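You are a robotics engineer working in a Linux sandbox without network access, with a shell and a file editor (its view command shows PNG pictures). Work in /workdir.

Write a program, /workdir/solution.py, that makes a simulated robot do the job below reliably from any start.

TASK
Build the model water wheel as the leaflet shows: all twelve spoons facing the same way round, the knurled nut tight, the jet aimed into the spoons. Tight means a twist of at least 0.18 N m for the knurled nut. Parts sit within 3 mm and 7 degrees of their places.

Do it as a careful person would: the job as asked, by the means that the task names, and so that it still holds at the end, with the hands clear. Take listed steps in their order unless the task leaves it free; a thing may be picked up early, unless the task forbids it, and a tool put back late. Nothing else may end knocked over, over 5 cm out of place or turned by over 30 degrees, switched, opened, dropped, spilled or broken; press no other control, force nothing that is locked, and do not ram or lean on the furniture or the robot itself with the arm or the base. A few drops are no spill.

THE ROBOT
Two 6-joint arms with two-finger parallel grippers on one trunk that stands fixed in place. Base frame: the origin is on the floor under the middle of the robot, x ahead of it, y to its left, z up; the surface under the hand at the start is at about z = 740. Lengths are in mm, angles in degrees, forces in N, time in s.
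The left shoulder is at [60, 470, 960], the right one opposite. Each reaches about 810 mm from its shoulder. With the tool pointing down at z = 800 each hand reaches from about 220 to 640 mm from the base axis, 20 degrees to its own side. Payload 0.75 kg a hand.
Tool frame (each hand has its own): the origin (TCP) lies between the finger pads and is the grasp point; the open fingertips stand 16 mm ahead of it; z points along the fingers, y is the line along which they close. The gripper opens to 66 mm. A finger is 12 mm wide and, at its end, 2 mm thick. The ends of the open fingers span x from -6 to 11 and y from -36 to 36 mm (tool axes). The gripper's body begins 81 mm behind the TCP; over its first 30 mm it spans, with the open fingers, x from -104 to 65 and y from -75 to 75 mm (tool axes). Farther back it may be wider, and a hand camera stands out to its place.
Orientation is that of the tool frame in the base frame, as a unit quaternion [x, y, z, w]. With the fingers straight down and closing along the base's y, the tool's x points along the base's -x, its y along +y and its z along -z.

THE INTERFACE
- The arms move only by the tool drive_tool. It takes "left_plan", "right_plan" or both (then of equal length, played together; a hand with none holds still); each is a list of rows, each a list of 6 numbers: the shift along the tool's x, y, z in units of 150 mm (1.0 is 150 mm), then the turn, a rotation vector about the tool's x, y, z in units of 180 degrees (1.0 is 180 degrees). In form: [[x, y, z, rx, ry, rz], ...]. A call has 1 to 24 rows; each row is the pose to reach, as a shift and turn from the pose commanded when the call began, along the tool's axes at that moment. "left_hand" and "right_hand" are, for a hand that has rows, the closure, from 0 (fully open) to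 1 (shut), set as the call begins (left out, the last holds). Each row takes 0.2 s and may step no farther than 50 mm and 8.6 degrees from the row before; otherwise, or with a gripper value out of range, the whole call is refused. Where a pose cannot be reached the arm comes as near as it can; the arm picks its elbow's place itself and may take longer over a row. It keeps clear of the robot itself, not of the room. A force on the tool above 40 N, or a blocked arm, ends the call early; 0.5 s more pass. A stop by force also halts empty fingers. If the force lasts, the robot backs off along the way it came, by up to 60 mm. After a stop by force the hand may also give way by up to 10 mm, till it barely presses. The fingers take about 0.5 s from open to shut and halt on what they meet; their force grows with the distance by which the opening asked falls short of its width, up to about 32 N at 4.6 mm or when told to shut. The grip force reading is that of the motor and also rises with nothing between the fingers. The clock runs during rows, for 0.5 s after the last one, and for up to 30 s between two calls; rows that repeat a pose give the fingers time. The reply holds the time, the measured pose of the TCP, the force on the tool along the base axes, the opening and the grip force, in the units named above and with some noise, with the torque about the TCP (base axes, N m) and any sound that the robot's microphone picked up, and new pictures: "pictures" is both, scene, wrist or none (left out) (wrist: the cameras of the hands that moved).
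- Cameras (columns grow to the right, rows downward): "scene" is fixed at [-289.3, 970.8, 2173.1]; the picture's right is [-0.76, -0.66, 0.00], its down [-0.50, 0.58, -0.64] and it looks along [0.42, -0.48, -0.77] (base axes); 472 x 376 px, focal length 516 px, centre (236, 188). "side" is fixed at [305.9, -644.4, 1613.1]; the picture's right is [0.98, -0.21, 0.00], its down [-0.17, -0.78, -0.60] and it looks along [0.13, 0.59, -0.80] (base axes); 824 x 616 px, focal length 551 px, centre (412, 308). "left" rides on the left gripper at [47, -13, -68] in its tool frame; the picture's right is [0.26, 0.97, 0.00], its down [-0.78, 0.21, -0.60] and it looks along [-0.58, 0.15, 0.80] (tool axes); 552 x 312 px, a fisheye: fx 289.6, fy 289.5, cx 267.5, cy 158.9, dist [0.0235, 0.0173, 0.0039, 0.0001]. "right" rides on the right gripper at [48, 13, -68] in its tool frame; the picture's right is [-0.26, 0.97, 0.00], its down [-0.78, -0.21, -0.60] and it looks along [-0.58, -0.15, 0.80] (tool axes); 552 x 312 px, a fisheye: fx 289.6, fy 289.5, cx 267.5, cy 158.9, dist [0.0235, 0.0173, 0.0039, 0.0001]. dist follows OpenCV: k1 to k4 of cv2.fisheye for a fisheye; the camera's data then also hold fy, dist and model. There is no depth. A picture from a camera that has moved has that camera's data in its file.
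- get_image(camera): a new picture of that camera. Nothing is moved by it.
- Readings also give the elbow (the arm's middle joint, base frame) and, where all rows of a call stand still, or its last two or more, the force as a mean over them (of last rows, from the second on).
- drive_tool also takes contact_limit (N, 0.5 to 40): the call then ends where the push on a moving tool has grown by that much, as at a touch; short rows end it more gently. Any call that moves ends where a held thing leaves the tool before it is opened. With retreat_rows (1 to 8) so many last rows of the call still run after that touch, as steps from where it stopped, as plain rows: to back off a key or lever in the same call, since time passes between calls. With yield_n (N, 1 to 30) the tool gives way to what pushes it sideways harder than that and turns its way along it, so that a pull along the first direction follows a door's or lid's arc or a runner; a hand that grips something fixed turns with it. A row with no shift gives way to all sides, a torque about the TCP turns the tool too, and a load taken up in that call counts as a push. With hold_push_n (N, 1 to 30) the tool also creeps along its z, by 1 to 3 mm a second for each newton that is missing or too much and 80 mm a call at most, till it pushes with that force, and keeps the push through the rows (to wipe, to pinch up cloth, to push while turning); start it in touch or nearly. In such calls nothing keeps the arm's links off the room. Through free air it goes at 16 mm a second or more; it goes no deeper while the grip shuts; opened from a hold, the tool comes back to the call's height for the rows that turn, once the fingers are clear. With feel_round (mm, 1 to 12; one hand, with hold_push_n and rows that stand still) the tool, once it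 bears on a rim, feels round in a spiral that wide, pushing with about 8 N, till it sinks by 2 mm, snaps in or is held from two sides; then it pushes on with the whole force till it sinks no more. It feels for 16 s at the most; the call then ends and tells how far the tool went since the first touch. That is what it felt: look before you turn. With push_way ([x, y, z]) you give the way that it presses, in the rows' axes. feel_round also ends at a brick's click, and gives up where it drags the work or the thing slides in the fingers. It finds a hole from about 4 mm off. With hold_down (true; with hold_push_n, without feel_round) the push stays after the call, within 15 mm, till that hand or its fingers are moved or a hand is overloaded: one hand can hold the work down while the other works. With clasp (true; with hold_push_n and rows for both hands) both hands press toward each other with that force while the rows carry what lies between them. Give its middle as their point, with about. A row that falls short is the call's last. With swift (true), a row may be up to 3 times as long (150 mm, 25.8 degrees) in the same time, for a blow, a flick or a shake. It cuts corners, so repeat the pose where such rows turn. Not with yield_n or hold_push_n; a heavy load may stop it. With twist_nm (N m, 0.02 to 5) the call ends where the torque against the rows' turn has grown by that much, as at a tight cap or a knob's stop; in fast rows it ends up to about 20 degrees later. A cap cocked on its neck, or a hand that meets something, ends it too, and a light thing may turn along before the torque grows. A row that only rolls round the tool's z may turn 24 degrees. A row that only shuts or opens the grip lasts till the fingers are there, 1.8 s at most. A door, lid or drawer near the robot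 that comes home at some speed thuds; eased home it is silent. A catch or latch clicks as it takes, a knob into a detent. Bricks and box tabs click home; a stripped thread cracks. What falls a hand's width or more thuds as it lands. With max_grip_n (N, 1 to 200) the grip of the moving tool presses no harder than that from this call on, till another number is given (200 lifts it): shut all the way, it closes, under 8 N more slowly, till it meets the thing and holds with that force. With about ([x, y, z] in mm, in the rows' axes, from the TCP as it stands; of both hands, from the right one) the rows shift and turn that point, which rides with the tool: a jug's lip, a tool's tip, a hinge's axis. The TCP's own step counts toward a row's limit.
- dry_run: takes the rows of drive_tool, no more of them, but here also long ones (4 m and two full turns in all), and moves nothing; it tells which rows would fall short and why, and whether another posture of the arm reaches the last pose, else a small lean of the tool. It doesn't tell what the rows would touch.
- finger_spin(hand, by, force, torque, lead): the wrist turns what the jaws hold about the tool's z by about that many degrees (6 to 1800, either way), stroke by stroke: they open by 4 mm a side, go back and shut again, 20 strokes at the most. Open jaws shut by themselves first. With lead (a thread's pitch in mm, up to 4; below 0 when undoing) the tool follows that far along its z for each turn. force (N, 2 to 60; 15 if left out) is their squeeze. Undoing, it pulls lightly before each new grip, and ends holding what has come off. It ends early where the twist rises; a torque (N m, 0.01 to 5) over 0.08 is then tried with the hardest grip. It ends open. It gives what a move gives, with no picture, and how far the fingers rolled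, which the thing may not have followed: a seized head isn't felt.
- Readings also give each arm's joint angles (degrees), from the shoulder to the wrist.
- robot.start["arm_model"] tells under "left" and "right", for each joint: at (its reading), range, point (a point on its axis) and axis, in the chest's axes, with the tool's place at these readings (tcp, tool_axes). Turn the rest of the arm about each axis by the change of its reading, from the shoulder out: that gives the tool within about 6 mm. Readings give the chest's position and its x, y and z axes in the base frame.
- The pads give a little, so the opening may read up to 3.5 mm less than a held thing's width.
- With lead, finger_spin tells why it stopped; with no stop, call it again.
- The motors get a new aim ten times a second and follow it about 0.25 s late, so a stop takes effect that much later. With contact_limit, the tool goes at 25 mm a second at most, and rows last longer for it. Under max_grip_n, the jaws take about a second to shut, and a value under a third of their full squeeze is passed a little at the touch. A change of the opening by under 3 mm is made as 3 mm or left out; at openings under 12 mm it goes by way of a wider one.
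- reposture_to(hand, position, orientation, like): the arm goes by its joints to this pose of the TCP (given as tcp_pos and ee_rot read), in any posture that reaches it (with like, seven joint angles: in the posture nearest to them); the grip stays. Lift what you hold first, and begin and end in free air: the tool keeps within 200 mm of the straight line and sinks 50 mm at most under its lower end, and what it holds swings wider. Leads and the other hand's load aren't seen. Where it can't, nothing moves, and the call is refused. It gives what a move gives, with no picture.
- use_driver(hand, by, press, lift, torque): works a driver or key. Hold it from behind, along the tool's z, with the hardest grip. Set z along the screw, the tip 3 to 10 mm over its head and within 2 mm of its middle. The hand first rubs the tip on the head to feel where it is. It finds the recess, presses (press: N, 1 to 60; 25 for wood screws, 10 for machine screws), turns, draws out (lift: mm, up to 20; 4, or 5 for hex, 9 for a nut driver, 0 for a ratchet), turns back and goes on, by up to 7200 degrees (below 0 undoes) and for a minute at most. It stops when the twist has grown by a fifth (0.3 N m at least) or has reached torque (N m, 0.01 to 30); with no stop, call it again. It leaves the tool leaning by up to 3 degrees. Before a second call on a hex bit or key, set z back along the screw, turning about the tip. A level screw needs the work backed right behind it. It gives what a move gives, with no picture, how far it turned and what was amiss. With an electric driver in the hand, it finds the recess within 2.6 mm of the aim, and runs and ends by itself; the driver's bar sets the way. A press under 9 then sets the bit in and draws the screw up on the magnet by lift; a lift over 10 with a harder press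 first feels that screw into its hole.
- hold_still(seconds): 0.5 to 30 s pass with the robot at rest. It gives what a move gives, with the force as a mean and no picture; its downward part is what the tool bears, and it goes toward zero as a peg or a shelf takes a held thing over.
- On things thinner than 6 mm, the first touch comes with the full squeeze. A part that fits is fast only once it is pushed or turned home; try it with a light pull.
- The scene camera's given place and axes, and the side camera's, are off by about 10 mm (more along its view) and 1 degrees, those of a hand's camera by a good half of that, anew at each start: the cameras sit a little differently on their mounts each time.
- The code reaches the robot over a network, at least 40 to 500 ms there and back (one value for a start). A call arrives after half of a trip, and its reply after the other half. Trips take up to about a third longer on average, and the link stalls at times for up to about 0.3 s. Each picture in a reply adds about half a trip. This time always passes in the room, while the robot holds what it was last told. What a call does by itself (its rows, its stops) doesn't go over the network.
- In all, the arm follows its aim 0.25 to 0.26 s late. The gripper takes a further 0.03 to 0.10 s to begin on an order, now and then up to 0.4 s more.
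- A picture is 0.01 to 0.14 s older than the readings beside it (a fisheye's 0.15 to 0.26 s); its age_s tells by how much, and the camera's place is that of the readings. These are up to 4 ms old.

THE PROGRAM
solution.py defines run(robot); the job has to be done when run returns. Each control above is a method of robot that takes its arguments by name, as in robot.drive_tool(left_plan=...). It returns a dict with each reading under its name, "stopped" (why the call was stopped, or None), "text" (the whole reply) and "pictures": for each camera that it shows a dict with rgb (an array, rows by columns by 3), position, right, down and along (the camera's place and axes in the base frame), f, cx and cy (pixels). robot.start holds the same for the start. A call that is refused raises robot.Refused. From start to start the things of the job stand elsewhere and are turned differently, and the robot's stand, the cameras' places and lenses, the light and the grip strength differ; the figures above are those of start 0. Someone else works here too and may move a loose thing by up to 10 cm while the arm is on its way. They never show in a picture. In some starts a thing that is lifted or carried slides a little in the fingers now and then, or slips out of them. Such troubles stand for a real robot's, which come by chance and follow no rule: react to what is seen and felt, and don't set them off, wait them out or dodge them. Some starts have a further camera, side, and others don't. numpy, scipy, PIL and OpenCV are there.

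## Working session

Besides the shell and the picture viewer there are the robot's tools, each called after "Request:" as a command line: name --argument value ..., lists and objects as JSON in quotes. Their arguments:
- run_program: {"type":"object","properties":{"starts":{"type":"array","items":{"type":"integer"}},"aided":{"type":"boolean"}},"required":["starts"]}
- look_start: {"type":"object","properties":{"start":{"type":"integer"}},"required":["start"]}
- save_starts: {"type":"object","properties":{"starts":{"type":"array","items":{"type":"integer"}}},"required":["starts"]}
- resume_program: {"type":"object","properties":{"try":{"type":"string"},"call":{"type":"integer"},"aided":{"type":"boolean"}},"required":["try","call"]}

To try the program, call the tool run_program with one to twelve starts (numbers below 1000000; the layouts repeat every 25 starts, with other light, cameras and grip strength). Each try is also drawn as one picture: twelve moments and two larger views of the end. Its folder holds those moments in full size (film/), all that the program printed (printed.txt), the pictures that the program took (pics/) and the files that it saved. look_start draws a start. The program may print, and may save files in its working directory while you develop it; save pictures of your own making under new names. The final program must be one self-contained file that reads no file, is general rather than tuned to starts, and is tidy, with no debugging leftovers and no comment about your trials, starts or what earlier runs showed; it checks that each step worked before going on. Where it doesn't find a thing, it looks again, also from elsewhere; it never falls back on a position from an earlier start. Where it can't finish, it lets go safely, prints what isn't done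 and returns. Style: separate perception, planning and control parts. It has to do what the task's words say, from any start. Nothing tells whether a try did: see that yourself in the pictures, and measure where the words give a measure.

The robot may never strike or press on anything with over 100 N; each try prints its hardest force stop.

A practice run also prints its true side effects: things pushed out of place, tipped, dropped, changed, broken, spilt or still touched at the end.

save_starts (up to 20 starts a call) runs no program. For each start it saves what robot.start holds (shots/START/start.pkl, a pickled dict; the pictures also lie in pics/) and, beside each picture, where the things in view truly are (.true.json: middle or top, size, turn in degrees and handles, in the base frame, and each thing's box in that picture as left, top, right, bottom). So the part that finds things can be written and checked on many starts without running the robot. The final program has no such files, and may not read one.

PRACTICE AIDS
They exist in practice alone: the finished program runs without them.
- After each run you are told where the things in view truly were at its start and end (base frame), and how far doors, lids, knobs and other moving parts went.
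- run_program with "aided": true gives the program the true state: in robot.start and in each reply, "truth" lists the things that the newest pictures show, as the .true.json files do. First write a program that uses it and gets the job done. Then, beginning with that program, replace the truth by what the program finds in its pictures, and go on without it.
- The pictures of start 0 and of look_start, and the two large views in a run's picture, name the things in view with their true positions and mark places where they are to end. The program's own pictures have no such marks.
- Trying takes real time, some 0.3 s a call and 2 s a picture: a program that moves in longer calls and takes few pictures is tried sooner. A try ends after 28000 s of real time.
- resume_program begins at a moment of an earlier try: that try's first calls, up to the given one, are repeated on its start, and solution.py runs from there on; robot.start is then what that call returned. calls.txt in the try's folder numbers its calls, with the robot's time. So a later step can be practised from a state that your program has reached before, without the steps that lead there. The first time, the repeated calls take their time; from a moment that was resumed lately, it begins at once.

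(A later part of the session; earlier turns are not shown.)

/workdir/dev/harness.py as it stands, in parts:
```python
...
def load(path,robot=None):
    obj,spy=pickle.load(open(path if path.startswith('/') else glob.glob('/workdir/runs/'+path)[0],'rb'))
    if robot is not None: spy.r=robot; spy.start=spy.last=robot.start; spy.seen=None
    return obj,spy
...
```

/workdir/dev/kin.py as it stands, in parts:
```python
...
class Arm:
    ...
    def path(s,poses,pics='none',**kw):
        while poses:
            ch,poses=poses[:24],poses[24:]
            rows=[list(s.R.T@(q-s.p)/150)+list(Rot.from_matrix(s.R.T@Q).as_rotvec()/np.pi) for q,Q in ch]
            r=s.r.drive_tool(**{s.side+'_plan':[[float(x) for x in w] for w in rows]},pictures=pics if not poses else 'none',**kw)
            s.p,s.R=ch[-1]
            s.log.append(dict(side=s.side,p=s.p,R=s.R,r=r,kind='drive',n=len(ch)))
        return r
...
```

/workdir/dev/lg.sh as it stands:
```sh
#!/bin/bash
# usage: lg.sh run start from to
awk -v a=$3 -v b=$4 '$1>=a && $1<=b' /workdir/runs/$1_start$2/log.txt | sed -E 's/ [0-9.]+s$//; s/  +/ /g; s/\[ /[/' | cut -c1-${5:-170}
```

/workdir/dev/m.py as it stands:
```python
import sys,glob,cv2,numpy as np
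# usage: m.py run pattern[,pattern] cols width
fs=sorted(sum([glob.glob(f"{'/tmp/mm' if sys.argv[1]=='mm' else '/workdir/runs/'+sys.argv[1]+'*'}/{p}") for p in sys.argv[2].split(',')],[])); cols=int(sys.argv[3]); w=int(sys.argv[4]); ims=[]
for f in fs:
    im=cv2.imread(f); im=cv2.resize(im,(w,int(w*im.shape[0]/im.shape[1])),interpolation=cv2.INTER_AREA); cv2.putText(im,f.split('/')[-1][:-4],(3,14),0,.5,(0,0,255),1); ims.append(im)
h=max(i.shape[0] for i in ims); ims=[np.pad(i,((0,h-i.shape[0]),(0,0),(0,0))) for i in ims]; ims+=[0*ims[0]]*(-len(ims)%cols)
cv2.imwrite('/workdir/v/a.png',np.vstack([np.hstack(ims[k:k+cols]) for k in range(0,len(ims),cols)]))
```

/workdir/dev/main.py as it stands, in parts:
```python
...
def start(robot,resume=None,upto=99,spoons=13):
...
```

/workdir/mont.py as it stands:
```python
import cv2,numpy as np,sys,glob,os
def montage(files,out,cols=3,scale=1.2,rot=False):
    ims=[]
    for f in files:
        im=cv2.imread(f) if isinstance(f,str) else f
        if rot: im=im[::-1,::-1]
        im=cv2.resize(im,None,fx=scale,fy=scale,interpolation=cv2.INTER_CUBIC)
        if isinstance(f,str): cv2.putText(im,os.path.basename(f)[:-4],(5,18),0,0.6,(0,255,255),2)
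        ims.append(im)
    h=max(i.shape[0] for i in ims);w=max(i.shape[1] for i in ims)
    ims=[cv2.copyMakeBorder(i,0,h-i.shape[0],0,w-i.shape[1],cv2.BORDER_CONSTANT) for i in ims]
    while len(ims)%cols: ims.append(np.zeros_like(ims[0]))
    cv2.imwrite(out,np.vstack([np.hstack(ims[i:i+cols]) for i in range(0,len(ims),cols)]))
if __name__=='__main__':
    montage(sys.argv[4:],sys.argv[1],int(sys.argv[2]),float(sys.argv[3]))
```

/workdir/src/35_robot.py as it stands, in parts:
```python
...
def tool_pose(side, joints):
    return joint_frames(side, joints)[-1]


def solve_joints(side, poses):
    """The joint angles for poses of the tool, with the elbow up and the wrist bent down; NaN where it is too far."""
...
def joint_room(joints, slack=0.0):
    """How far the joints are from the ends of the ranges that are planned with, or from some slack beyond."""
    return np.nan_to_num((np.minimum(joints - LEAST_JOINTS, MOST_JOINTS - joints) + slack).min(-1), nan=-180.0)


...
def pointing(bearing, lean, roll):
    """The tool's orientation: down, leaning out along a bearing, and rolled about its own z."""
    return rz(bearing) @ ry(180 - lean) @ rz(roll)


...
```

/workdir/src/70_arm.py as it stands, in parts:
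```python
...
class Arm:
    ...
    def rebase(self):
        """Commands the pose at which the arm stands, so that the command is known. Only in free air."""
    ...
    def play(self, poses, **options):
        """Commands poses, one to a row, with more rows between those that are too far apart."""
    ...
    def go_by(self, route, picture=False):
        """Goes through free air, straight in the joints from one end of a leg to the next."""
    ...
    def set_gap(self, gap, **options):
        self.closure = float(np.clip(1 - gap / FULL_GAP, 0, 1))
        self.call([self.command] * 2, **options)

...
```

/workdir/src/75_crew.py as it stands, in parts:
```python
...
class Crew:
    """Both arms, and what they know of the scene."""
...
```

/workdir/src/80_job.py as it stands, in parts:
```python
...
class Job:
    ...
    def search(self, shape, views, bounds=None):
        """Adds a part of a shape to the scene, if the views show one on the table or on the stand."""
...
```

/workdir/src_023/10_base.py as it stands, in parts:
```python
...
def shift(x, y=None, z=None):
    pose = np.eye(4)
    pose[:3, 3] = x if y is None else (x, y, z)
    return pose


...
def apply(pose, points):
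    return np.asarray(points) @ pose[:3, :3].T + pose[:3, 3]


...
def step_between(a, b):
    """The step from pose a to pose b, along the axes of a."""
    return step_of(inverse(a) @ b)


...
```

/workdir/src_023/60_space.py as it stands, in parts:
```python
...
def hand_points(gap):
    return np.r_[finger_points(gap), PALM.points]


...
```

Request:
run_program --starts '[34]' --aided true

```text
start 34: the program ran to its end; ended at 17 s after 8 calls; force stops 0; side effects: none; picture: runs/025_start34/film.png
truly, at the start (base frame, mm): wheel stand middle [409.0, -48.0, 793.0], turned -83.0 degrees; brass spoon middle [330.0, 409.0, 751.0], turned 87.0 degrees; brass spoon middle [321.0, 321.0, 764.0], turned 2.0 degrees; brass spoon middle [322.0, 280.0, 764.0], turned 0.0 degrees; brass spoon middle [268.0, 445.0, 746.0], turned 16.0 degrees; brass spoon middle [232.0, 324.0, 746.0], turned 86.0 degrees; brass spoon middle [314.0, 172.0, 764.0], turned 164.0 degrees; brass spoon middle [515.0, 402.0, 746.0], turned 6.0 degrees; brass spoon middle [451.0, 320.0, 764.0], turned 0.0 degrees; brass spoon middle [367.0, 285.0, 756.0], turned 90.0 degrees; brass spoon middle [451.0, 240.0, 764.0], turned 0.0 degrees; brass spoon middle [451.0, 200.0, 764.0], turned 0.0 degrees; brass spoon middle [452.0, 160.0, 764.0], turned 0.0 degrees; thrust washer middle [239.0, -438.0, 749.0], turned 112.0 degrees; wooden hub middle [470.0, -295.0, 784.0], turned -90.0 degrees; cover plate middle [317.0, -278.0, 758.0], turned -90.0 degrees
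truly, at the end (base frame, mm): wheel stand middle [409.0, -48.0, 793.0], turned -83.0 degrees; brass spoon middle [330.0, 409.0, 751.0], turned 87.0 degrees; brass spoon middle [321.0, 321.0, 764.0], turned 2.0 degrees; brass spoon middle [322.0, 280.0, 764.0], turned 0.0 degrees; brass spoon middle [268.0, 445.0, 746.0], turned 16.0 degrees; brass spoon middle [232.0, 324.0, 746.0], turned 86.0 degrees; brass spoon middle [314.0, 172.0, 764.0], turned 164.0 degrees; brass spoon middle [515.0, 402.0, 746.0], turned 6.0 degrees; brass spoon middle [451.0, 320.0, 764.0], turned 0.0 degrees; brass spoon middle [367.0, 285.0, 756.0], turned 90.0 degrees; brass spoon middle [451.0, 240.0, 764.0], turned 0.0 degrees; brass spoon middle [451.0, 200.0, 764.0], turned 0.0 degrees; brass spoon middle [452.0, 160.0, 764.0], turned 0.0 degrees; thrust washer middle [239.0, -438.0, 749.0], turned 112.0 degrees; wooden hub middle [470.0, -295.0, 784.0], turned -90.0 degrees; cover plate middle [317.0, -278.0, 758.0], turned -90.0 degrees
>> 
>> 
>> 
>> 
>> 
[ 0.1   0.11 -0.03 -0.06  0.14  0.15]
left hand would fall short: row 6, 7 (row 6: the arm would meet the robot's body; short by 7.0 mm and 0.0 degrees; no clear posture reaches the last pose from here; it does with the tool turned by [15.0, 2.0, -3.0] degrees about the base axes)
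>> 
[-1.22 -0.12  2.29  0.22 -0.2  -0.13] [-10.72  11.31 146.04   3.21  36.84 159.08]
>> 
[-1.32 -0.26  9.    0.11 -0.32 -0.11] [-10.86  11.35 146.1    3.39  36.68 158.77]
```

```bash
cd /workdir; cat > /workdir/solution.py <<'E'
import sys,re; sys.path[:0]=['/workdir/dev']
from lib import *
def run(robot):
    crew=Crew(robot); a=crew.arms[LEFT]; j,gap=pickle.load(open('/workdir/v/j275.pkl','rb'))
    a.rebase(); a.set_gap(gap); p=tool_pose(LEFT,j)
    a.go_by([solve_joints(LEFT,shift(40,0,100)@p)]); a.go_by([j])
    r=a.play([p@shift(0,0,z) for z in (10,20,30)]); print({k:v for k,v in r.items() if 'left_' not in k and 'right_' not in k and k not in('truth','text')}); print(r['text'][:200],'...',r['text'][-500:])
    a.rebase(); a.go_by([solve_joints(LEFT,shift(40,0,100)@p)]); a.go_by([solve_joints(LEFT,shift(330,380,950)@pointing(-15,0,0))])
    rng=np.random.default_rng(int(robot.start['left_tcp_pos'][0]*10)); out=[]
    while len(out)<220:
        x,y=rng.uniform(205,290),rng.uniform(60,600); t=shift(x,y,758)@rz(rng.uniform(0,360)); lean=rng.uniform(0,40); t=t@ry(180-lean)@rz(rng.uniform(0,360))
        rows=[shift(d,0,0.5*d)@t for d in np.arange(110,-1,-5)]; J=solve_joints(LEFT,np.array(rows))
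        if joint_room(J).min()<0: continue
        P=apply(t,hand_points(gap)); room=np.maximum(P[:,0]-188,P[:,2]-838).min()
        if not -10<room<70: continue
        txt=robot.dry_run(left_plan=[(step_between(a.command,q)/ROW_UNITS).tolist() for q in [shift(0,0,60)@rows[0]]+rows])['text']
        out.append((rows,txt))
    pickle.dump(out,open('probe.pkl','wb')); print(sum('short' in t for _,t in out))
E
```

```text
(no output)
```

Request:
run_program --starts '[34,12]' --aided true

```text
start 34: the program ran to its end; ended at 101 s after 230 calls; force stops 0; side effects: none; picture: runs/026_start34/film.png
truly, at the start (base frame, mm): wheel stand middle [409.0, -48.0, 793.0], turned -83.0 degrees; brass spoon middle [330.0, 409.0, 751.0], turned 87.0 degrees; brass spoon middle [321.0, 321.0, 764.0], turned 2.0 degrees; brass spoon middle [322.0, 280.0, 764.0], turned 0.0 degrees; brass spoon middle [268.0, 445.0, 746.0], turned 16.0 degrees; brass spoon middle [232.0, 324.0, 746.0], turned 86.0 degrees; brass spoon middle [314.0, 172.0, 764.0], turned 164.0 degrees; brass spoon middle [515.0, 402.0, 746.0], turned 6.0 degrees; brass spoon middle [451.0, 320.0, 764.0], turned 0.0 degrees; brass spoon middle [367.0, 285.0, 756.0], turned 90.0 degrees; brass spoon middle [451.0, 240.0, 764.0], turned 0.0 degrees; brass spoon middle [451.0, 200.0, 764.0], turned 0.0 degrees; brass spoon middle [452.0, 160.0, 764.0], turned 0.0 degrees; thrust washer middle [239.0, -438.0, 749.0], turned 112.0 degrees; wooden hub middle [470.0, -295.0, 784.0], turned -90.0 degrees; cover plate middle [317.0, -278.0, 758.0], turned -90.0 degrees
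truly, at the end (base frame, mm): wheel stand middle [409.0, -48.0, 793.0], turned -83.0 degrees; brass spoon middle [330.0, 409.0, 751.0], turned 87.0 degrees; brass spoon middle [321.0, 321.0, 764.0], turned 2.0 degrees; brass spoon middle [322.0, 280.0, 764.0], turned 0.0 degrees; brass spoon middle [268.0, 445.0, 746.0], turned 16.0 degrees; brass spoon middle [232.0, 324.0, 746.0], turned 86.0 degrees; brass spoon middle [314.0, 172.0, 764.0], turned 164.0 degrees; brass spoon middle [515.0, 402.0, 746.0], turned 6.0 degrees; brass spoon middle [451.0, 320.0, 764.0], turned 0.0 degrees; brass spoon middle [367.0, 285.0, 756.0], turned 90.0 degrees; brass spoon middle [451.0, 240.0, 764.0], turned 0.0 degrees; brass spoon middle [451.0, 200.0, 764.0], turned 0.0 degrees; brass spoon middle [452.0, 160.0, 764.0], turned 0.0 degrees; thrust washer middle [239.0, -438.0, 749.0], turned 112.0 degrees; wooden hub middle [470.0, -295.0, 784.0], turned -90.0 degrees; cover plate middle [317.0, -278.0, 758.0], turned -90.0 degrees
{'stopped': None, 'clock': 14.2, 'left hand out of reach, approached as far as the arm can': "row 3 (row 3: the arm would meet the robot's body; short by 9.0 mm and 0.0 degrees)", "left joints allow a turn about the tool's z of": [10.0, -330.0], 'chest position': [0.1, -0.0, 960.0], 'chest axes': [[1.0, 0.0, 0.0], [0.0, 1.0, 0.0], [0.0, 0.0, 1.0]], 'pictures': {}}
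clock: 14.2
left_tcp_pos: [243.1, 441.8, 770.7]
left_ee_rot: [0.99, 0.064, -0.118, -0.048]
left_contact_force: [0.5, -1.1, 2.4]
left_ft_torque: [0.04, 0.14, 0.01]
left_finger_gap: 21.8
left_gripper_fo ... body; short by 9.0 mm and 0.0 degrees)
right_tcp_pos: [344.5, -83.7, 1035.0]
right_ee_rot: [0.0, 1.0, -0.007, -0.004]
right_contact_force: [0.5, 0.7, 0.0]
right_ft_torque: [0.01, 0.02, -0.03]
right_finger_gap: 66.0
right_gripper_force: 0.1
right_joint angles: [53.7, 25.8, 0.0, 58.3, -0.1, 96.7, 53.6]
right_elbow: [169.2, -321.0, 1204.0]
left joints allow a turn about the tool's z of: [10.0, -330.0]
chest position: [0.1, -0.0, 960.0]
chest axes: [[1.0, 0.0, 0.0], [0.0, 1.0, 0.0], [0.0, 0.0, 1.0]]
27

start 12: the program ran to its end; ended at 35 s after 230 calls; force stops 0; side effects: none; picture: runs/026_start12/film.png
truly, at the start (base frame, mm): wheel stand middle [420.0, 5.0, 793.0], turned -82.0 degrees; brass spoon middle [322.0, 410.0, 764.0], turned 0.0 degrees; brass spoon middle [322.0, 370.0, 764.0], turned 0.0 degrees; brass spoon middle [322.0, 330.0, 764.0], turned 0.0 degrees; brass spoon middle [322.0, 290.0, 764.0], turned 0.0 degrees; brass spoon middle [305.0, 193.0, 757.0], turned -4.0 degrees; brass spoon middle [322.0, 210.0, 764.0], turned 0.0 degrees; brass spoon middle [329.0, 444.0, 751.0], turned 155.0 degrees; brass spoon middle [452.0, 370.0, 764.0], turned 0.0 degrees; brass spoon middle [413.0, 441.0, 753.0], turned -133.0 degrees; brass spoon middle [540.0, 475.0, 746.0], turned -122.0 degrees; brass spoon middle [452.0, 250.0, 764.0], turned 0.0 degrees; brass spoon middle [411.0, 302.0, 758.0], turned -163.0 degrees; thrust washer middle [290.0, -328.0, 754.0], turned -90.0 degrees; wooden hub middle [470.0, -245.0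, 784.0], turned -90.0 degrees; cover plate middle [317.0, -228.0, 758.0], turned -90.0 degrees
truly, at the end (base frame, mm): wheel stand middle [420.0, 5.0, 793.0], turned -82.0 degrees; brass spoon middle [322.0, 410.0, 764.0], turned 0.0 degrees; brass spoon middle [322.0, 370.0, 764.0], turned 0.0 degrees; brass spoon middle [322.0, 330.0, 764.0], turned 0.0 degrees; brass spoon middle [322.0, 290.0, 764.0], turned 0.0 degrees; brass spoon middle [305.0, 193.0, 757.0], turned -4.0 degrees; brass spoon middle [322.0, 210.0, 764.0], turned 0.0 degrees; brass spoon middle [329.0, 444.0, 751.0], turned 155.0 degrees; brass spoon middle [452.0, 370.0, 764.0], turned 0.0 degrees; brass spoon middle [413.0, 441.0, 753.0], turned -133.0 degrees; brass spoon middle [540.0, 475.0, 746.0], turned -122.0 degrees; brass spoon middle [452.0, 250.0, 764.0], turned 0.0 degrees; brass spoon middle [411.0, 302.0, 758.0], turned -163.0 degrees; thrust washer middle [290.0, -328.0, 754.0], turned -90.0 degrees; wooden hub middle [470.0, -245.0, 784.0], turned -90.0 degrees; cover plate middle [317.0, -228.0, 758.0], turned -90.0 degrees
{'stopped': None, 'clock': 13.0, 'left hand out of reach, approached as far as the arm can': "row 3 (row 3: the arm would meet the robot's body; short by 8.0 mm and 0.0 degrees)", "left joints allow a turn about the tool's z of": [10.0, -330.0], 'chest position': [-0.1, 0.2, 960.0], 'chest axes': [[1.0, 0.0, 0.0], [0.0, 1.0, 0.0], [0.0, 0.0, 1.0]], 'pictures': {}}
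clock: 13.0
left_tcp_pos: [243.0, 441.1, 770.3]
left_ee_rot: [0.99, 0.066, -0.115, -0.048]
left_contact_force: [2.2, -0.7, 2.1]
left_ft_torque: [0.0, 0.12, -0.01]
left_finger_gap: 22.7
left_gripper_fo ... dy; short by 8.0 mm and 0.0 degrees)
right_tcp_pos: [349.6, -53.3, 980.5]
right_ee_rot: [0.001, 1.0, -0.005, -0.004]
right_contact_force: [-0.8, 0.0, -0.7]
right_ft_torque: [-0.01, 0.02, 0.01]
right_finger_gap: 66.1
right_gripper_force: 0.0
right_joint angles: [55.2, 32.1, 0.0, 58.2, 0.1, 90.4, 55.2]
right_elbow: [180.0, -297.9, 1182.0]
left joints allow a turn about the tool's z of: [10.0, -330.0]
chest position: [-0.1, 0.2, 960.0]
chest axes: [[1.0, 0.0, 0.0], [0.0, 1.0, 0.0], [0.0, 0.0, 1.0]]
34
```

```bash
cd /workdir; cat > dev/t48.py <<'E'
from lib import *
import re
out=sum((pickle.load(open(f'/workdir/runs/026_start{s}/probe.pkl','rb')) for s in (34,12)),[])
H=hand_points(22.4); R=[]
for rows,txt in out:
    m=re.search(r'row (\d+): ([^;]*); short by ([\d.]+)',txt); k=int(m[1])-2 if m else None
    if m and 'body' not in m[2]: print(txt[:150]); continue
    R.append((rows,k))
pickle.dump(R,open('/workdir/v/probe.pkl','wb'))
def room(t,X=188,Z=838):
    P=apply(t,H); d=np.maximum(P[:,0]-X,P[:,2]-Z); i=d.argmin(); return d[i],P[i],H[i]
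L=[(room(rows[k]),rows[k]) for rows,k in R if k is not None]
for (d,P,h),t in sorted(L,key=lambda x:-x[0][0])[:62]: print(f'{d:.0f}',P.round(0),h.round(0),t[:3,3].round(0),t[:3,2].round(1),t[:3,0].round(1))
print(np.sort([room(rows[-1])[0] for rows,k in R if k is None])[:60].round(0))
E
export OMP_NUM_THREADS=1 OPENBLAS_NUM_THREADS=1; cd dev; python3 t48.py
```

```text
left hand would fall short: row 1, 2, 3, 4, 5, 6, 7, 8, 9, 10, 11, 12, 13, 14, 15, 16, 17, 18, 19, 20, 21, 22, 23, 24 (row 1: joint 6 at its end (1 is
left hand would fall short: row 1, 2, 3, 4, 5, 6, 7, 8, 9, 10, 11, 12, 13, 14, 15, 16, 17, 18, 19, 20, 21, 22, 23, 24 (row 1: joint 6 at its end (1 is
left hand would fall short: row 1, 2, 3, 4, 5, 6, 7, 8, 9, 10, 11, 12, 13, 14, 15, 16, 17, 18, 19, 20, 21, 22, 23, 24 (row 1: joint 6 at its end (1 is
left hand would fall short: row 1, 2, 3, 4, 5, 6, 7, 8, 9, 10, 11, 12, 13, 14, 15, 16, 17, 18, 19, 20, 21, 22, 23, 24 (row 1: joint 6 at its end (1 is
left hand would fall short: row 1, 2, 3, 4, 5, 6, 7, 8, 9, 10, 11, 12, 13, 14, 15, 16, 17, 18, 19, 20, 21, 22, 23, 24 (row 1: joint 6 at its end (1 is
left hand would fall short: row 1, 2, 3, 4, 5, 6, 7, 8, 9, 10, 11, 12, 13, 14, 15, 16, 17, 18, 19, 20, 21, 22, 23, 24 (row 1: joint 6 at its end (1 is
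left hand would fall short: row 1, 2, 3, 4, 5, 6, 7, 8, 9, 10, 11, 12, 13, 14, 15, 16, 17, 18, 19, 20, 21, 22, 23, 24 (row 1: joint 6 at its end (1 is
left hand would fall short: row 1, 2, 3, 4, 5, 6, 7, 8, 9, 10, 11, 12, 13, 14, 15, 16, 17, 18, 19, 20, 21, 22, 23, 24 (row 1: joint 6 at its end (1 is
left hand would fall short: row 1, 2, 3, 4, 5, 6, 7, 8, 9, 10, 11, 12, 13, 14, 15, 16, 17, 18, 19, 20, 21, 22, 23, 24 (row 1: joint 6 at its end (1 is
left hand would fall short: row 1, 2, 3, 4, 5, 6, 7, 8, 9, 10, 11, 12, 13, 14, 15, 16, 17, 18, 19, 20, 21, 22, 23, 24 (row 1: joint 6 at its end (1 is
left hand would fall short: row 1, 2, 3, 4, 5, 6, 7, 8, 9, 10, 11, 12, 13, 14, 15, 16, 17, 18, 19, 20, 21, 22, 23, 24 (row 1: joint 6 at its end (1 is
left hand would fall short: row 1, 2, 3, 4, 5, 6, 7, 8, 9, 10, 11, 12, 13, 14, 15, 16, 17, 18, 19, 20, 21, 22, 23, 24 (row 1: the arm would meet the o
left hand would fall short: row 1, 2, 3, 4, 5, 6, 7, 8, 9, 10, 11, 12, 13, 14, 15, 16, 17, 18, 19, 20, 21, 22, 23, 24 (row 1: joint 6 at its end (1 is
left hand would fall short: row 1, 2, 3, 4, 5, 6, 7, 8, 9, 10, 11, 12, 13, 14, 15, 16, 17, 18, 19, 20, 21, 22, 23, 24 (row 1: the arm would meet the o
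left hand would fall short: row 1, 2, 3, 4, 5, 6, 7, 8, 9, 10, 11, 12, 13, 14, 15, 16, 17, 18, 19, 20, 21, 22, 23, 24 (row 1: joint 6 at its end (1 is
left hand would fall short: row 1, 2, 3, 4, 5, 6, 7, 8, 9, 10, 11, 12, 13, 14, 15, 16, 17, 18, 19, 20, 21, 22, 23, 24 (row 1: joint 6 at its end (1 is
left hand would fall short: row 1, 2, 3, 4, 5, 6, 7, 8, 9, 10, 11, 12, 13, 14, 15, 16, 17, 18, 19, 20, 21, 22, 23, 24 (row 1: joint 6 at its end (1 is
left hand would fall short: row 1, 2, 3, 4, 5, 6, 7, 8, 9, 10, 11, 12, 13, 14, 15, 16, 17, 18, 19, 20, 21, 22, 23, 24 (row 1: the arm would meet the o
left hand would fall short: row 1, 2, 3, 4, 5, 6, 7, 8, 9, 10, 11, 12, 13, 14, 15, 16, 17, 18, 19, 20, 21, 22, 23, 24 (row 1: joint 6 at its end (1 is
left hand would fall short: row 1, 2, 3, 4, 5, 6, 7, 8, 9, 10, 11, 12, 13, 14, 15, 16, 17, 18, 19, 20, 21, 22, 23, 24 (row 1: joint 6 at its end (1 is
left hand would fall short: row 1, 2, 3, 4, 5, 6, 7, 8, 9, 10, 11, 12, 13, 14, 15, 16, 17, 18, 19, 20, 21, 22, 23, 24 (row 1: joint 6 at its end (1 is
left hand would fall short: row 1, 2, 3, 4, 5, 6, 7, 8, 9, 10, 11, 12, 13, 14, 15, 16, 17, 18, 19, 20, 21, 22, 23, 24 (row 1: the arm would meet the o
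left hand would fall short: row 1, 2, 3, 4, 5, 6, 7, 8, 9, 10, 11, 12, 13, 14, 15, 16, 17, 18, 19, 20, 21, 22, 23, 24 (row 1: joint 6 at its end (1 is
left hand would fall short: row 1, 2, 3, 4, 5, 6, 7, 8, 9, 10, 11, 12, 13, 14, 15, 16, 17, 18, 19, 20, 21, 22, 23, 24 (row 1: joint 6 at its end (1 is
left hand would fall short: row 1, 2, 3, 4, 5, 6, 7, 8, 9, 10, 11, 12, 13, 14, 15, 16, 17, 18, 19, 20, 21, 22, 23, 24 (row 1: joint 6 at its end (1 is
10 [198. 477. 848.] [-84. -27. -81.] [260. 420. 763.] [-0.1 -0.  -1. ] [ 0.9 -0.3 -0.1]
8 [188. 557. 846.] [-97. -27. -81.] [258. 487. 763.] [-0.1 -0.  -1. ] [ 0.9 -0.5 -0. ]
5 [185. 404. 843.] [-104.   20.  -81.] [261. 488. 773.] [ 0.   0.1 -1. ] [0.8 0.6 0.1]
4 [171. 354. 842.] [-21. -75. -81.] [255. 365. 768.] [ 0.1  0.  -1. ] [0.2 1.  0.1]
3 [191. 520. 807.] [ 28. -39. -47.] [227. 484. 763.] [-0.2 -0.3 -0.9] [-0.2  0.9 -0.3]
3 [190. 488. 841.] [-84.  27. -81.] [266. 542. 766.] [-0.1  0.3 -1. ] [ 1.   0.1 -0.1]
3 [191. 402. 830.] [-104.  -27.  -88.] [231. 515. 760.] [-0.1  0.2 -1. ] [0.2 1.  0.2]
3 [162. 476. 841.] [-21.  75. -81.] [240. 473. 760.] [ 0. -0. -1.] [ 0.2 -1.   0. ]
3 [189. 171. 841.] [-28. -55. -81.] [250. 194. 763.] [ 0.   0.1 -1. ] [0.2 1.  0.1]
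3 [179. 563. 841.] [ 21.  75. -81.] [249. 600. 760.] [ 0.  0. -1.] [ 0.2 -1.  -0. ]
2 [179. 191. 840.] [ 28.  68. -81.] [233. 243. 760.] [-0.1  0.1 -1. ] [ 0.2 -1.  -0.1]
2 [190. 548. 840.] [-21. -75. -81.] [255. 503. 760.] [ 0. -0. -1.] [ 0.8  0.6 -0. ]
2 [171. 436. 840.] [-21. -75. -81.] [250. 431. 760.] [ 0.  0. -1.] [0.3 0.9 0. ]
2 [185. 380. 840.] [ 28.  68. -81.] [250. 419. 760.] [ 0.  0. -1.] [ 0.1 -1.  -0. ]
1 [184. 139. 839.] [-28. -68. -81.] [237. 190. 758.] [-0.1  0.1 -1. ] [-0.2  1.   0.1]
1 [189. 405. 814.] [ 28.  39. -47.] [215. 436. 760.] [-0.3  0.1 -1. ] [-0.1 -1.  -0.1]
0 [175. 150. 838.] [-28.  68. -81.] [242. 103. 766.] [-0.  -0.2 -1. ] [-0.  -1.   0.2]
0 [182. 453. 838.] [-104.   -7.  -81.] [261. 381. 760.] [ 0. -0. -1.] [ 0.8 -0.6  0. ]
0 [180. 491. 838.] [ 28.  68. -81.] [249. 520. 758.] [-0.   0.1 -1. ] [-0.2 -1.  -0.1]
0 [180. 370. 838.] [ 21.  75. -81.] [254. 413. 766.] [ 0.1  0.1 -1. ] [ 0.2 -1.  -0.1]
-0 [186. 488. 838.] [-28. -55. -81.] [226. 537. 758.] [-0.2  0.3 -0.9] [0.1 1.  0.3]
-0 [178.  89. 838.] [ 28.  68. -81.] [237. 146. 766.] [-0.1  0.3 -0.9] [ 0.  -0.9 -0.3]
-1 [182. 504. 837.] [ 21.  75. -81.] [249. 548. 758.] [-0.   0.1 -1. ] [ 0.2 -1.  -0.1]
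-1 [178. 266. 837.] [ 28.  68. -81.] [248. 296. 758.] [ 0.   0.1 -1. ] [-0.  -1.  -0.1]
-1 [180. 278. 837.] [-28. -68. -81.] [253. 313. 763.] [ 0.   0.2 -1. ] [0.1 1.  0.2]
-2 [183. 439. 836.] [ 28. -55. -81.] [234. 399. 758.] [-0.1 -0.3 -0.9] [-0.2  0.9 -0.3]
-2 [186. 264. 822.] [-29. -40. -62.] [236. 257. 760.] [ 0.  0. -1.] [0.7 0.7 0. ]
-2 [186. 338. 803.] [ 28.  39. -47.] [221. 374. 758.] [-0.1  0.2 -1. ] [-0.  -1.  -0.2]
-3 [185. 398. 826.] [-29. -40. -62.] [226. 404. 758.] [-0.1 -0.1 -1. ] [ 0.4  0.9 -0.1]
-3 [172. 286. 835.] [-21. -75. -81.] [256. 265. 763.] [ 0.1 -0.  -1. ] [0.5 0.9 0.1]
-5 [179. 481. 833.] [ -7.  75. -81.] [240. 428. 758.] [-0.1 -0.3 -1. ] [-0.3 -0.9  0.3]
-5 [183. 240. 819.] [-29. -40. -62.] [231. 226. 758.] [ 0.  0. -1.] [0.8 0.6 0. ]
-7 [177. 593. 831.] [-21.  75. -81.] [252. 548. 760.] [ 0.1 -0.1 -1. ] [-0.2 -1.   0.1]
-7 [179. 538. 831.] [ 28. -55. -81.] [233. 492. 758.] [-0.1 -0.5 -0.8] [-0.5  0.8 -0.4]
-8 [180. 161. 824.] [-29.  40. -62.] [223. 153. 758.] [-0.1  0.  -1. ] [ 0.4 -0.9 -0.1]
-8 [174. 340. 830.] [-28.  68. -81.] [239. 290. 758.] [-0.1 -0.5 -0.9] [ 0.3 -0.8  0.5]
[-10. -10. -10. -10. -10. -10.  -9.  -9.  -9.  -9.  -9.  -9.  -9.  -9.  -9.  -9.  -8.  -8.  -8.  -8.  -8.  -8.  -7.  -7.  -7.  -7.  -7.  -7.  -7.  -7.  -6.  -6.  -6.  -6.  -6.  -6.  -5.  -5.  -5.
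  -5.  -5.  -5.  -4.  -4.  -4.  -4.  -4.  -4.  -4.  -4.  -3.  -3.  -3.  -3.  -3.  -3.  -2.  -2.  -2.  -2.]
```

```bash
cd /workdir; cat > dev/t49.py <<'E'
from lib import *
R=pickle.load(open('/workdir/v/probe.pkl','rb')); H=hand_points(22.4)
j,gap=pickle.load(open('/workdir/v/j275.pkl','rb')); p=tool_pose(LEFT,j)
free=np.concatenate([apply(t,H) for rows,k in R for t in (rows[-3:] if k is None else rows[max(k-3,0):k])])
print('free: least x by z and |y-470|')
for z in range(830,960,12):
    print(z,[int(free[(abs(free[:,2]-z-6)<6)&(abs(abs(free[:,1]-470)-y-15)<15),0].min(initial=999)) for y in range(0,180,30)])
for t in [p@shift(0,0,22)]+[rows[k] for rows,k in R if k is not None and np.maximum(apply(rows[k],H)[:,0]-188,apply(rows[k],H)[:,2]-838).min()>2.5]:
    P=apply(t,H); r=np.linalg.norm(P[:,:2]-[60,470],axis=1); i=r.argmin(); print(round(r[i]),P[i].round(0),H[i].round(0))
r=np.linalg.norm(free[:,:2]-[60,470],axis=1); print([(z,int(r[abs(free[:,2]-z-6)<6].min(initial=999))) for z in range(830,960,12)])
E
export OMP_NUM_THREADS=1 OPENBLAS_NUM_THREADS=1; cd dev; python3 t49.py
```

```text
free: least x by z and |y-470|
830 [177, 170, 158, 156, 133, 132]
842 [163, 163, 158, 158, 134, 131]
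854 [156, 161, 159, 166, 134, 159]
866 [157, 162, 160, 168, 135, 158]
878 [162, 160, 160, 161, 135, 160]
890 [163, 162, 158, 156, 134, 132]
902 [167, 165, 175, 179, 158, 142]
914 [178, 176, 189, 186, 187, 165]
926 [183, 188, 203, 185, 183, 168]
938 [186, 197, 202, 185, 179, 178]
950 [195, 200, 202, 189, 195, 199]
101 [158. 447. 880.] [-104.  -27.  -88.]
108 [163. 439. 852.] [-104.   20.  -81.]
104 [163. 484. 855.] [-28. -75. -90.]
113 [171. 492. 858.] [ -7. -75. -81.]
112 [171. 484. 849.] [-104.   27.  -88.]
107 [158. 512. 856.] [-104.   27.  -88.]
148 [180. 556. 866.] [  28.   75. -106.]
137 [178. 401. 870.] [  28.  -75. -106.]
270 [182. 229. 855.] [ 28. -75. -90.]
102 [158. 442. 854.] [-104.  -27.  -88.]
101 [160. 483. 867.] [ -28.   75. -106.]
[(830, 116), (842, 103), (854, 96), (866, 97), (878, 102), (890, 103), (902, 111), (914, 118), (926, 125), (938, 127), (950, 136)]
```

```bash
cd /workdir; dev/lg.sh 024 44 0 2000 150 | awk '/STEP 14 /{f=1} f' | head -62
```

```text
485 STEP 14 fit spoon 11
485 way from_table NONE
485 way from_table 13.9 L:E+x20l0cb~0/-3.0 > R:F-x36l-30cr
485 chose spoon [345.8 303.8 745.7]
490 loose spoon l 2 m 0.97 [0. -0.4 2.5 0.5 0.7 1.2] 
490 way from_table NONE
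490 way from_table 13.4 L:E+x14l0cb~0/-3.0 > R:F-x31l-30cr
492 loose spoon l 3 m 0.95 [0.6 0.1 -0.7 -5. -0.1 -1.3] 
496 reach [1. -0.4 1.1 0.3 0.2 -0.2]
497 shut l gap 0.00 of 13.80
497 TROUBLE the left hand did not get hold
499 way from_table NONE
499 way from_table 15.0 L:E+x14l0cb~-15/0.0 > R:F-x31l-30cr
499 chose spoon [346.5 303.5 747.4]
502 loose spoon l 2 m 0.97 [3.1 -0. -1.5 3.9 1.1 -0.8] 
502 way from_table NONE
502 way from_table 20.8 L:E+x14l0cb~-30/2.6 > R:F-x31l-30cr
505 loose spoon l 3 m 0.97 [0.1 0.1 0.2 0.3 -0.5 1.3] 
509 reach [0.1 0.2 -0. -0. -0. -0.2]
510 shut l gap 5.80 of 13.80
511 TROUBLE the left arm was stopped: stopped in row 4 (left hand): the held thing left the tool; the commanded pose is now the measured one
518 find spoon 0.77 [365.2 305.6 746.9]
518 way from_table NONE
518 way from_table 11.2 L:F-x31l-15cr~-30/-1.3
518 chose spoon [350. 200.7 749.2]
518 turn_wheel -180
524 base hub r 2 m 0.95 [0.6 -0.2 1. -0.1 0.1 -0.8] 
532 reach [1.2 0.2 0.1 -0. 0.1 -0.1]
533 shut r gap 23.20 of 23.60
542 base hub l 2 m 0.88 [-0.4 0.5 -1.6 -0.1 0. 8.7] 
542 turn_wheel -30
548 base hub r 2 m 1.02 [-0.1 -0.5 0.9 -0. 0. -0.4] 
554 reach [-0.5 -0.6 -0.1 0. -0.2 -0. ]
555 shut r gap 22.90 of 23.60
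563 base hub l 2 m 1.02 [0.1 0.4 -0.5 0.1 -0. 0.5] 
565 loose spoon l 2 m 0.96 [-1.5 -0.9 -3.1 -59.8 6.9 1. ] 
565 way from_table NONE
565 way from_table 20.2 L:E+x14l0cr~-30/2.6 > R:F-x31l-30cr
567 loose spoon l 3 m 1.02 [0.4 0.2 0.3 3.3 0.3 -0.5] 
570 reach [-0.4 -0.3 -0.2 0.2 -0.1 -0.1]
571 shut l gap 0.00 of 13.80
571 TROUBLE the left hand did not get hold
573 way from_table NONE
573 way from_table 20.1 L:E+x14l0cr~-30/2.6 > R:F-x31l-30cr
573 chose spoon [348.9 200. 746.4]
576 loose spoon l 2 m 0.55 [4.1 -1.6 -1.5 -8.3 -12.8 -2.4] 
576 TROUBLE the spoon is not where it was
579 find spoon 0.77 [361.2 198.6 748.2]
579 way from_table NONE
579 way from_table NONE
579 way from_table NONE
579 way from_table 22.5 L:E-x37l0cb~15/-1.4 > R:E+x15l15cb > L:F-x31l-30cr
579 chose spoon [361.2 198.6 748.2]
581 loose spoon l 2 m 0.84 [-0.8 -0.1 -0. -4.6 0.8 1. ] 
581 way from_table NONE
581 way from_table 25.5 L:E-x37l0cr~-30/0.0 > R:E+x15l15cb > L:F-x31l-30cr
583 loose spoon l 3 m 0.87 [-0. 0.2 -0.3 1.1 -0.1 0.2] 
586 reach [0.2 -0.8 -0. 0.2 0.1 -0.4]
587 shut l gap 4.60 of 13.80
588 TROUBLE the left arm was stopped: stopped in row 3 (left hand): the held thing left the tool; the commanded pose is now the measured one
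595 find spoon 0.76 [371.2 195.4 748. ]
595 way from_table NONE
```

```bash
cd /workdir; for s in 27 31 35 37 38 39 40 42 43; do echo "== $s"; dev/lg.sh 024 $s 0 2000 130 | grep -B5 -E "TROUBLE" | grep -E "TROUBLE|way from_table|reach|shut|loose|LOST" | head -24; done
```

```text
== 27
== 31
49 loose washer r 2 m 1.10 [0.4 0.2 -0.9 -1. 1.5 -0. ] 
49 way from_table 10.1 R:w40l30
52 loose washer r 3 m 1.08 [-0.2 0.1 -0.1 0.4 0.5 0. ] 
64 reach [-1.9 -2.6 2.1 -0. -0.3 0.2]
65 shut r gap 0.00 of 40
65 TROUBLE the right hand did not get hold
67 way from_table 11.2 R:w40l0 > L:w40l150
76 loose washer r 2 m 0.29 [2.8 4.4 0.8 -1.2 -0.9 0. ] 
76 TROUBLE the washer is not where it was
== 35
== 37
230 loose spoon l 3 m 1.08 [-0.4 0.1 -0.7 -1.4 -0. 0.9] 
234 reach [0.5 0.3 0.2 -0.2 0. 0. ]
235 shut l gap 14.50 of 13.80
238 TROUBLE the left arm was stopped: stopped in row 7 (left hand): the held thing left the tool; the commanded pose is now the me
457 reach [0.1 0.9 0.2 0. 0.3 0.1]
458 shut l gap 14.20 of 13.80
462 TROUBLE the left arm was stopped: stopped in row 14 (left hand): the held thing left the tool; the commanded pose is now the m
469 loose spoon l 2 m 1.00 [0.1 0.6 1.8 1. 0.2 0.4] 
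469 way from_table 7.4 L:E+x9l0cb > R:F-x31l-15cr
474 loose spoon l 3 m 0.99 [0.5 0.5 0.7 3.5 -0.3 -0.2] 
476 reach [0.8 -0.2 0.2 -0.1 0.4 0.1]
477 shut l gap 14.50 of 13.80
478 TROUBLE the left arm was stopped: stopped in row 7 (left hand): the held thing left the tool; the commanded pose is now the me
== 38
476 way from_table NONE
476 way from_table 16.6 L:E+x14l0cb~-30/2.6 > R:F-x31l-30cr
479 loose spoon l 3 m 1.06 [0.2 -0. 0.1 0.4 0.4 0. ] 
489 reach [-0.3 -1.6 0.3 -0. 0.1 0. ]
490 shut l gap 0.00 of 13.80
490 TROUBLE the left hand did not get hold
501 reach [-0.6 0.1 -0.2 -0.1 0. -0. ]
502 shut l gap 23.20 of 23.60
518 loose spoon l 2 m 0.20 [3. 1.7 -0.7 -6.2 2.6 -5.9] 
518 TROUBLE the spoon is not where it was
758 shut l gap 46.50 of 44.80
768 TROUBLE the nut is not tight on the cover
836 TROUBLE the pulley does not go into its place
848 TROUBLE the pulley does not go into its place
860 TROUBLE the pulley does not go into its place
872 TROUBLE the pulley does not go into its place
884 TROUBLE the pulley does not go into its place
== 39
50 loose washer r 2 m 1.23 [0. 0. 0.1 -0.2 0.5 -0.1] 
50 way from_table 4.5 R:w40l30
53 loose washer r 3 m 0.84 [-0. 0. 0. 0. -0. -0.2] 
53 TROUBLE the washer is not where it was
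448 reach [0.4 -0.5 0.3 0.3 0.1 0. ]
449 shut r gap 22.80 of 23.60
461 loose spoon l 2 m 0.35 [-3.4 6.2 -1.1 4.9 -2.1 -5.2] 
461 TROUBLE the spoon is not where it was
== 40
== 42
210 way from_table 8.2 L:F+x5l30cb > R:F-x31l-15cr
214 loose spoon l 2 m 0.28 [1.5 1.5 -0.7 4.9 7.1 -0.1] 
214 TROUBLE the spoon is not where it was
338 shut r gap 5.00 of 6.10
344 base hub r 3 m 0.93 [-0. 0. 0.3 0. -0. -0. ] LOST
344 TROUBLE the hub is not where it was
585 way from_table NONE
585 way from_table 10.9 L:E+x14l0cb~-15/0.0 > R:F-x31l-30cr
587 loose spoon l 3 m 0.87 [-0.2 -0.1 0.1 -1.3 0.7 0.3] 
589 reach [0.1 0. 0.3 -0.2 0.1 -0.2]
590 shut l gap 0.00 of 13.80
590 TROUBLE the left hand did not get hold
592 way from_table 11.0 L:E+x9l0cb > R:F-x31l-15cr
595 loose spoon l 2 m 0.51 [5.5 2. -2.9 -6.1 1.6 -2. ] 
595 TROUBLE the spoon is not where it was
== 43
80 loose hub r 3 m 0.98 [-0.3 -0.1 0.1 0. 0.1 0.1] 
83 reach [0.5 -0.4 -0.1 -0.1 0.1 0. ]
84 shut r gap 23.10 of 23.60
86 TROUBLE the right arm was stopped: stopped in row 1 (right hand): the held thing left the tool; the commanded pose is now the m
546 loose cover r 2 m 1.17 [0.6 -0.6 0.2 0.3 -0.5 -0.2] 
546 way from_table 1.9 R:w48l30
548 loose cover r 3 m 1.19 [0. -0. 0.2 0.2 0.2 -0.1] 
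551 reach [0.1 -0.8 0.1 0.2 0. 0.1]
552 shut r gap 46.00 of 47.60
553 TROUBLE the right arm was stopped: stopped in row 9 (right hand): the held thing left the tool; the commanded pose is now the 
```

```bash
cd /workdir; for r in runs/023_start* runs/024_start*; do awk -v r=${r#runs/} '/way from_table/{w=$0} / reach /{re=$0} / shut /{ if (w ~ /~/) {sub(/.*way from_table/,"",w); sub(/>.*/,"",w); print r, $1, w, "gap", $5; } w="" }' $r/log.txt; done; python3 dev/m.py 024_start44 "o0490*loose*,o0492*,o0505*,o0565*,o0567*,o0583*" 2 700
```

```text
023_start0 564  14.6 L:E+x14l0cb~15/-1.4  gap 14.00
023_start0 602  10.4 L:E-x9l0cb~0/-1.5  gap 14.50
023_start1 546  8.7 L:F-x27l-15cr~-30/0.0 0.0s gap 4.80
023_start1 566  10.6 L:E+x4l0cb~-15/0.0  gap 14.30
023_start1 602  14.0 R:F-x31l-15cr~-30/0.0 0.1s gap 22.90
023_start11 529  16.7 L:E+x37l0cr~0/-3.0  gap 23.20
023_start11 558  18.0 L:E+x37l0cr~0/-3.0  gap 23.20
023_start11 590  17.8 L:E+x36l-15cb~0/3.0  gap 14.10
023_start16 1257  39.7 L:w25l0~-30/-2.6  gap 0.00
023_start22 595  10.8 L:E+x15l15cr~0/3.0  gap 14.50
023_start3 580  23.6 L:E+x37l-15cr~-15/-2.9  gap 14.40
023_start5 605  5.2 L:F-x31l-15cr~-30/0.0 0.0s gap 22.40
023_start5 637  6.8 L:F-x31l-15cr~-30/0.0 0.0s gap 4.90
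023_start7 432  10.6 L:E+x4l-15cb~-15/1.4  gap 14.80
024_start27 416  10.2 L:F-x31l-15cr~-30/-1.3 0.0s gap 22.20
024_start27 456  10.7 L:F-x31l-15cr~-15/-1.4 0.0s gap 5.00
024_start35 543  11.1 L:E+x15l15cr~0/3.0  gap 14.30
024_start38 490  16.6 L:E+x14l0cb~-30/2.6  gap 0.00
024_start38 502  15.3 L:E+x14l0cb~-30/2.6  gap 23.20
024_start39 511  9.4 L:E+x10l15cb~0/-1.5  gap 14.60
024_start40 475  10.5 L:E+x9l0cb~-30/0.0  gap 23.20
024_start40 507  10.9 L:E+x14l0cb~-30/0.0  gap 13.90
024_start42 428  14.7 L:E+x4l0cr~30/1.3  gap 14.40
024_start42 470  10.8 L:E+x4l0cr~0/3.0  gap 23.20
024_start42 492  12.4 L:E+x9l0cr~0/3.0  gap 14.60
024_start42 590  10.9 L:E+x14l0cb~-15/0.0  gap 0.00
024_start43 480  8.4 L:E-x9l0cb~0/1.5  gap 23.10
024_start44 497  13.4 L:E+x14l0cb~0/-3.0  gap 0.00
024_start44 510  20.8 L:E+x14l0cb~-30/2.6  gap 5.80
024_start44 533  11.2 L:F-x31l-15cr~-30/-1.3 0.0s gap 23.20
024_start44 571  20.2 L:E+x14l0cr~-30/2.6  gap 0.00
024_start44 587  25.5 L:E-x37l0cr~-30/0.0  gap 4.60
```

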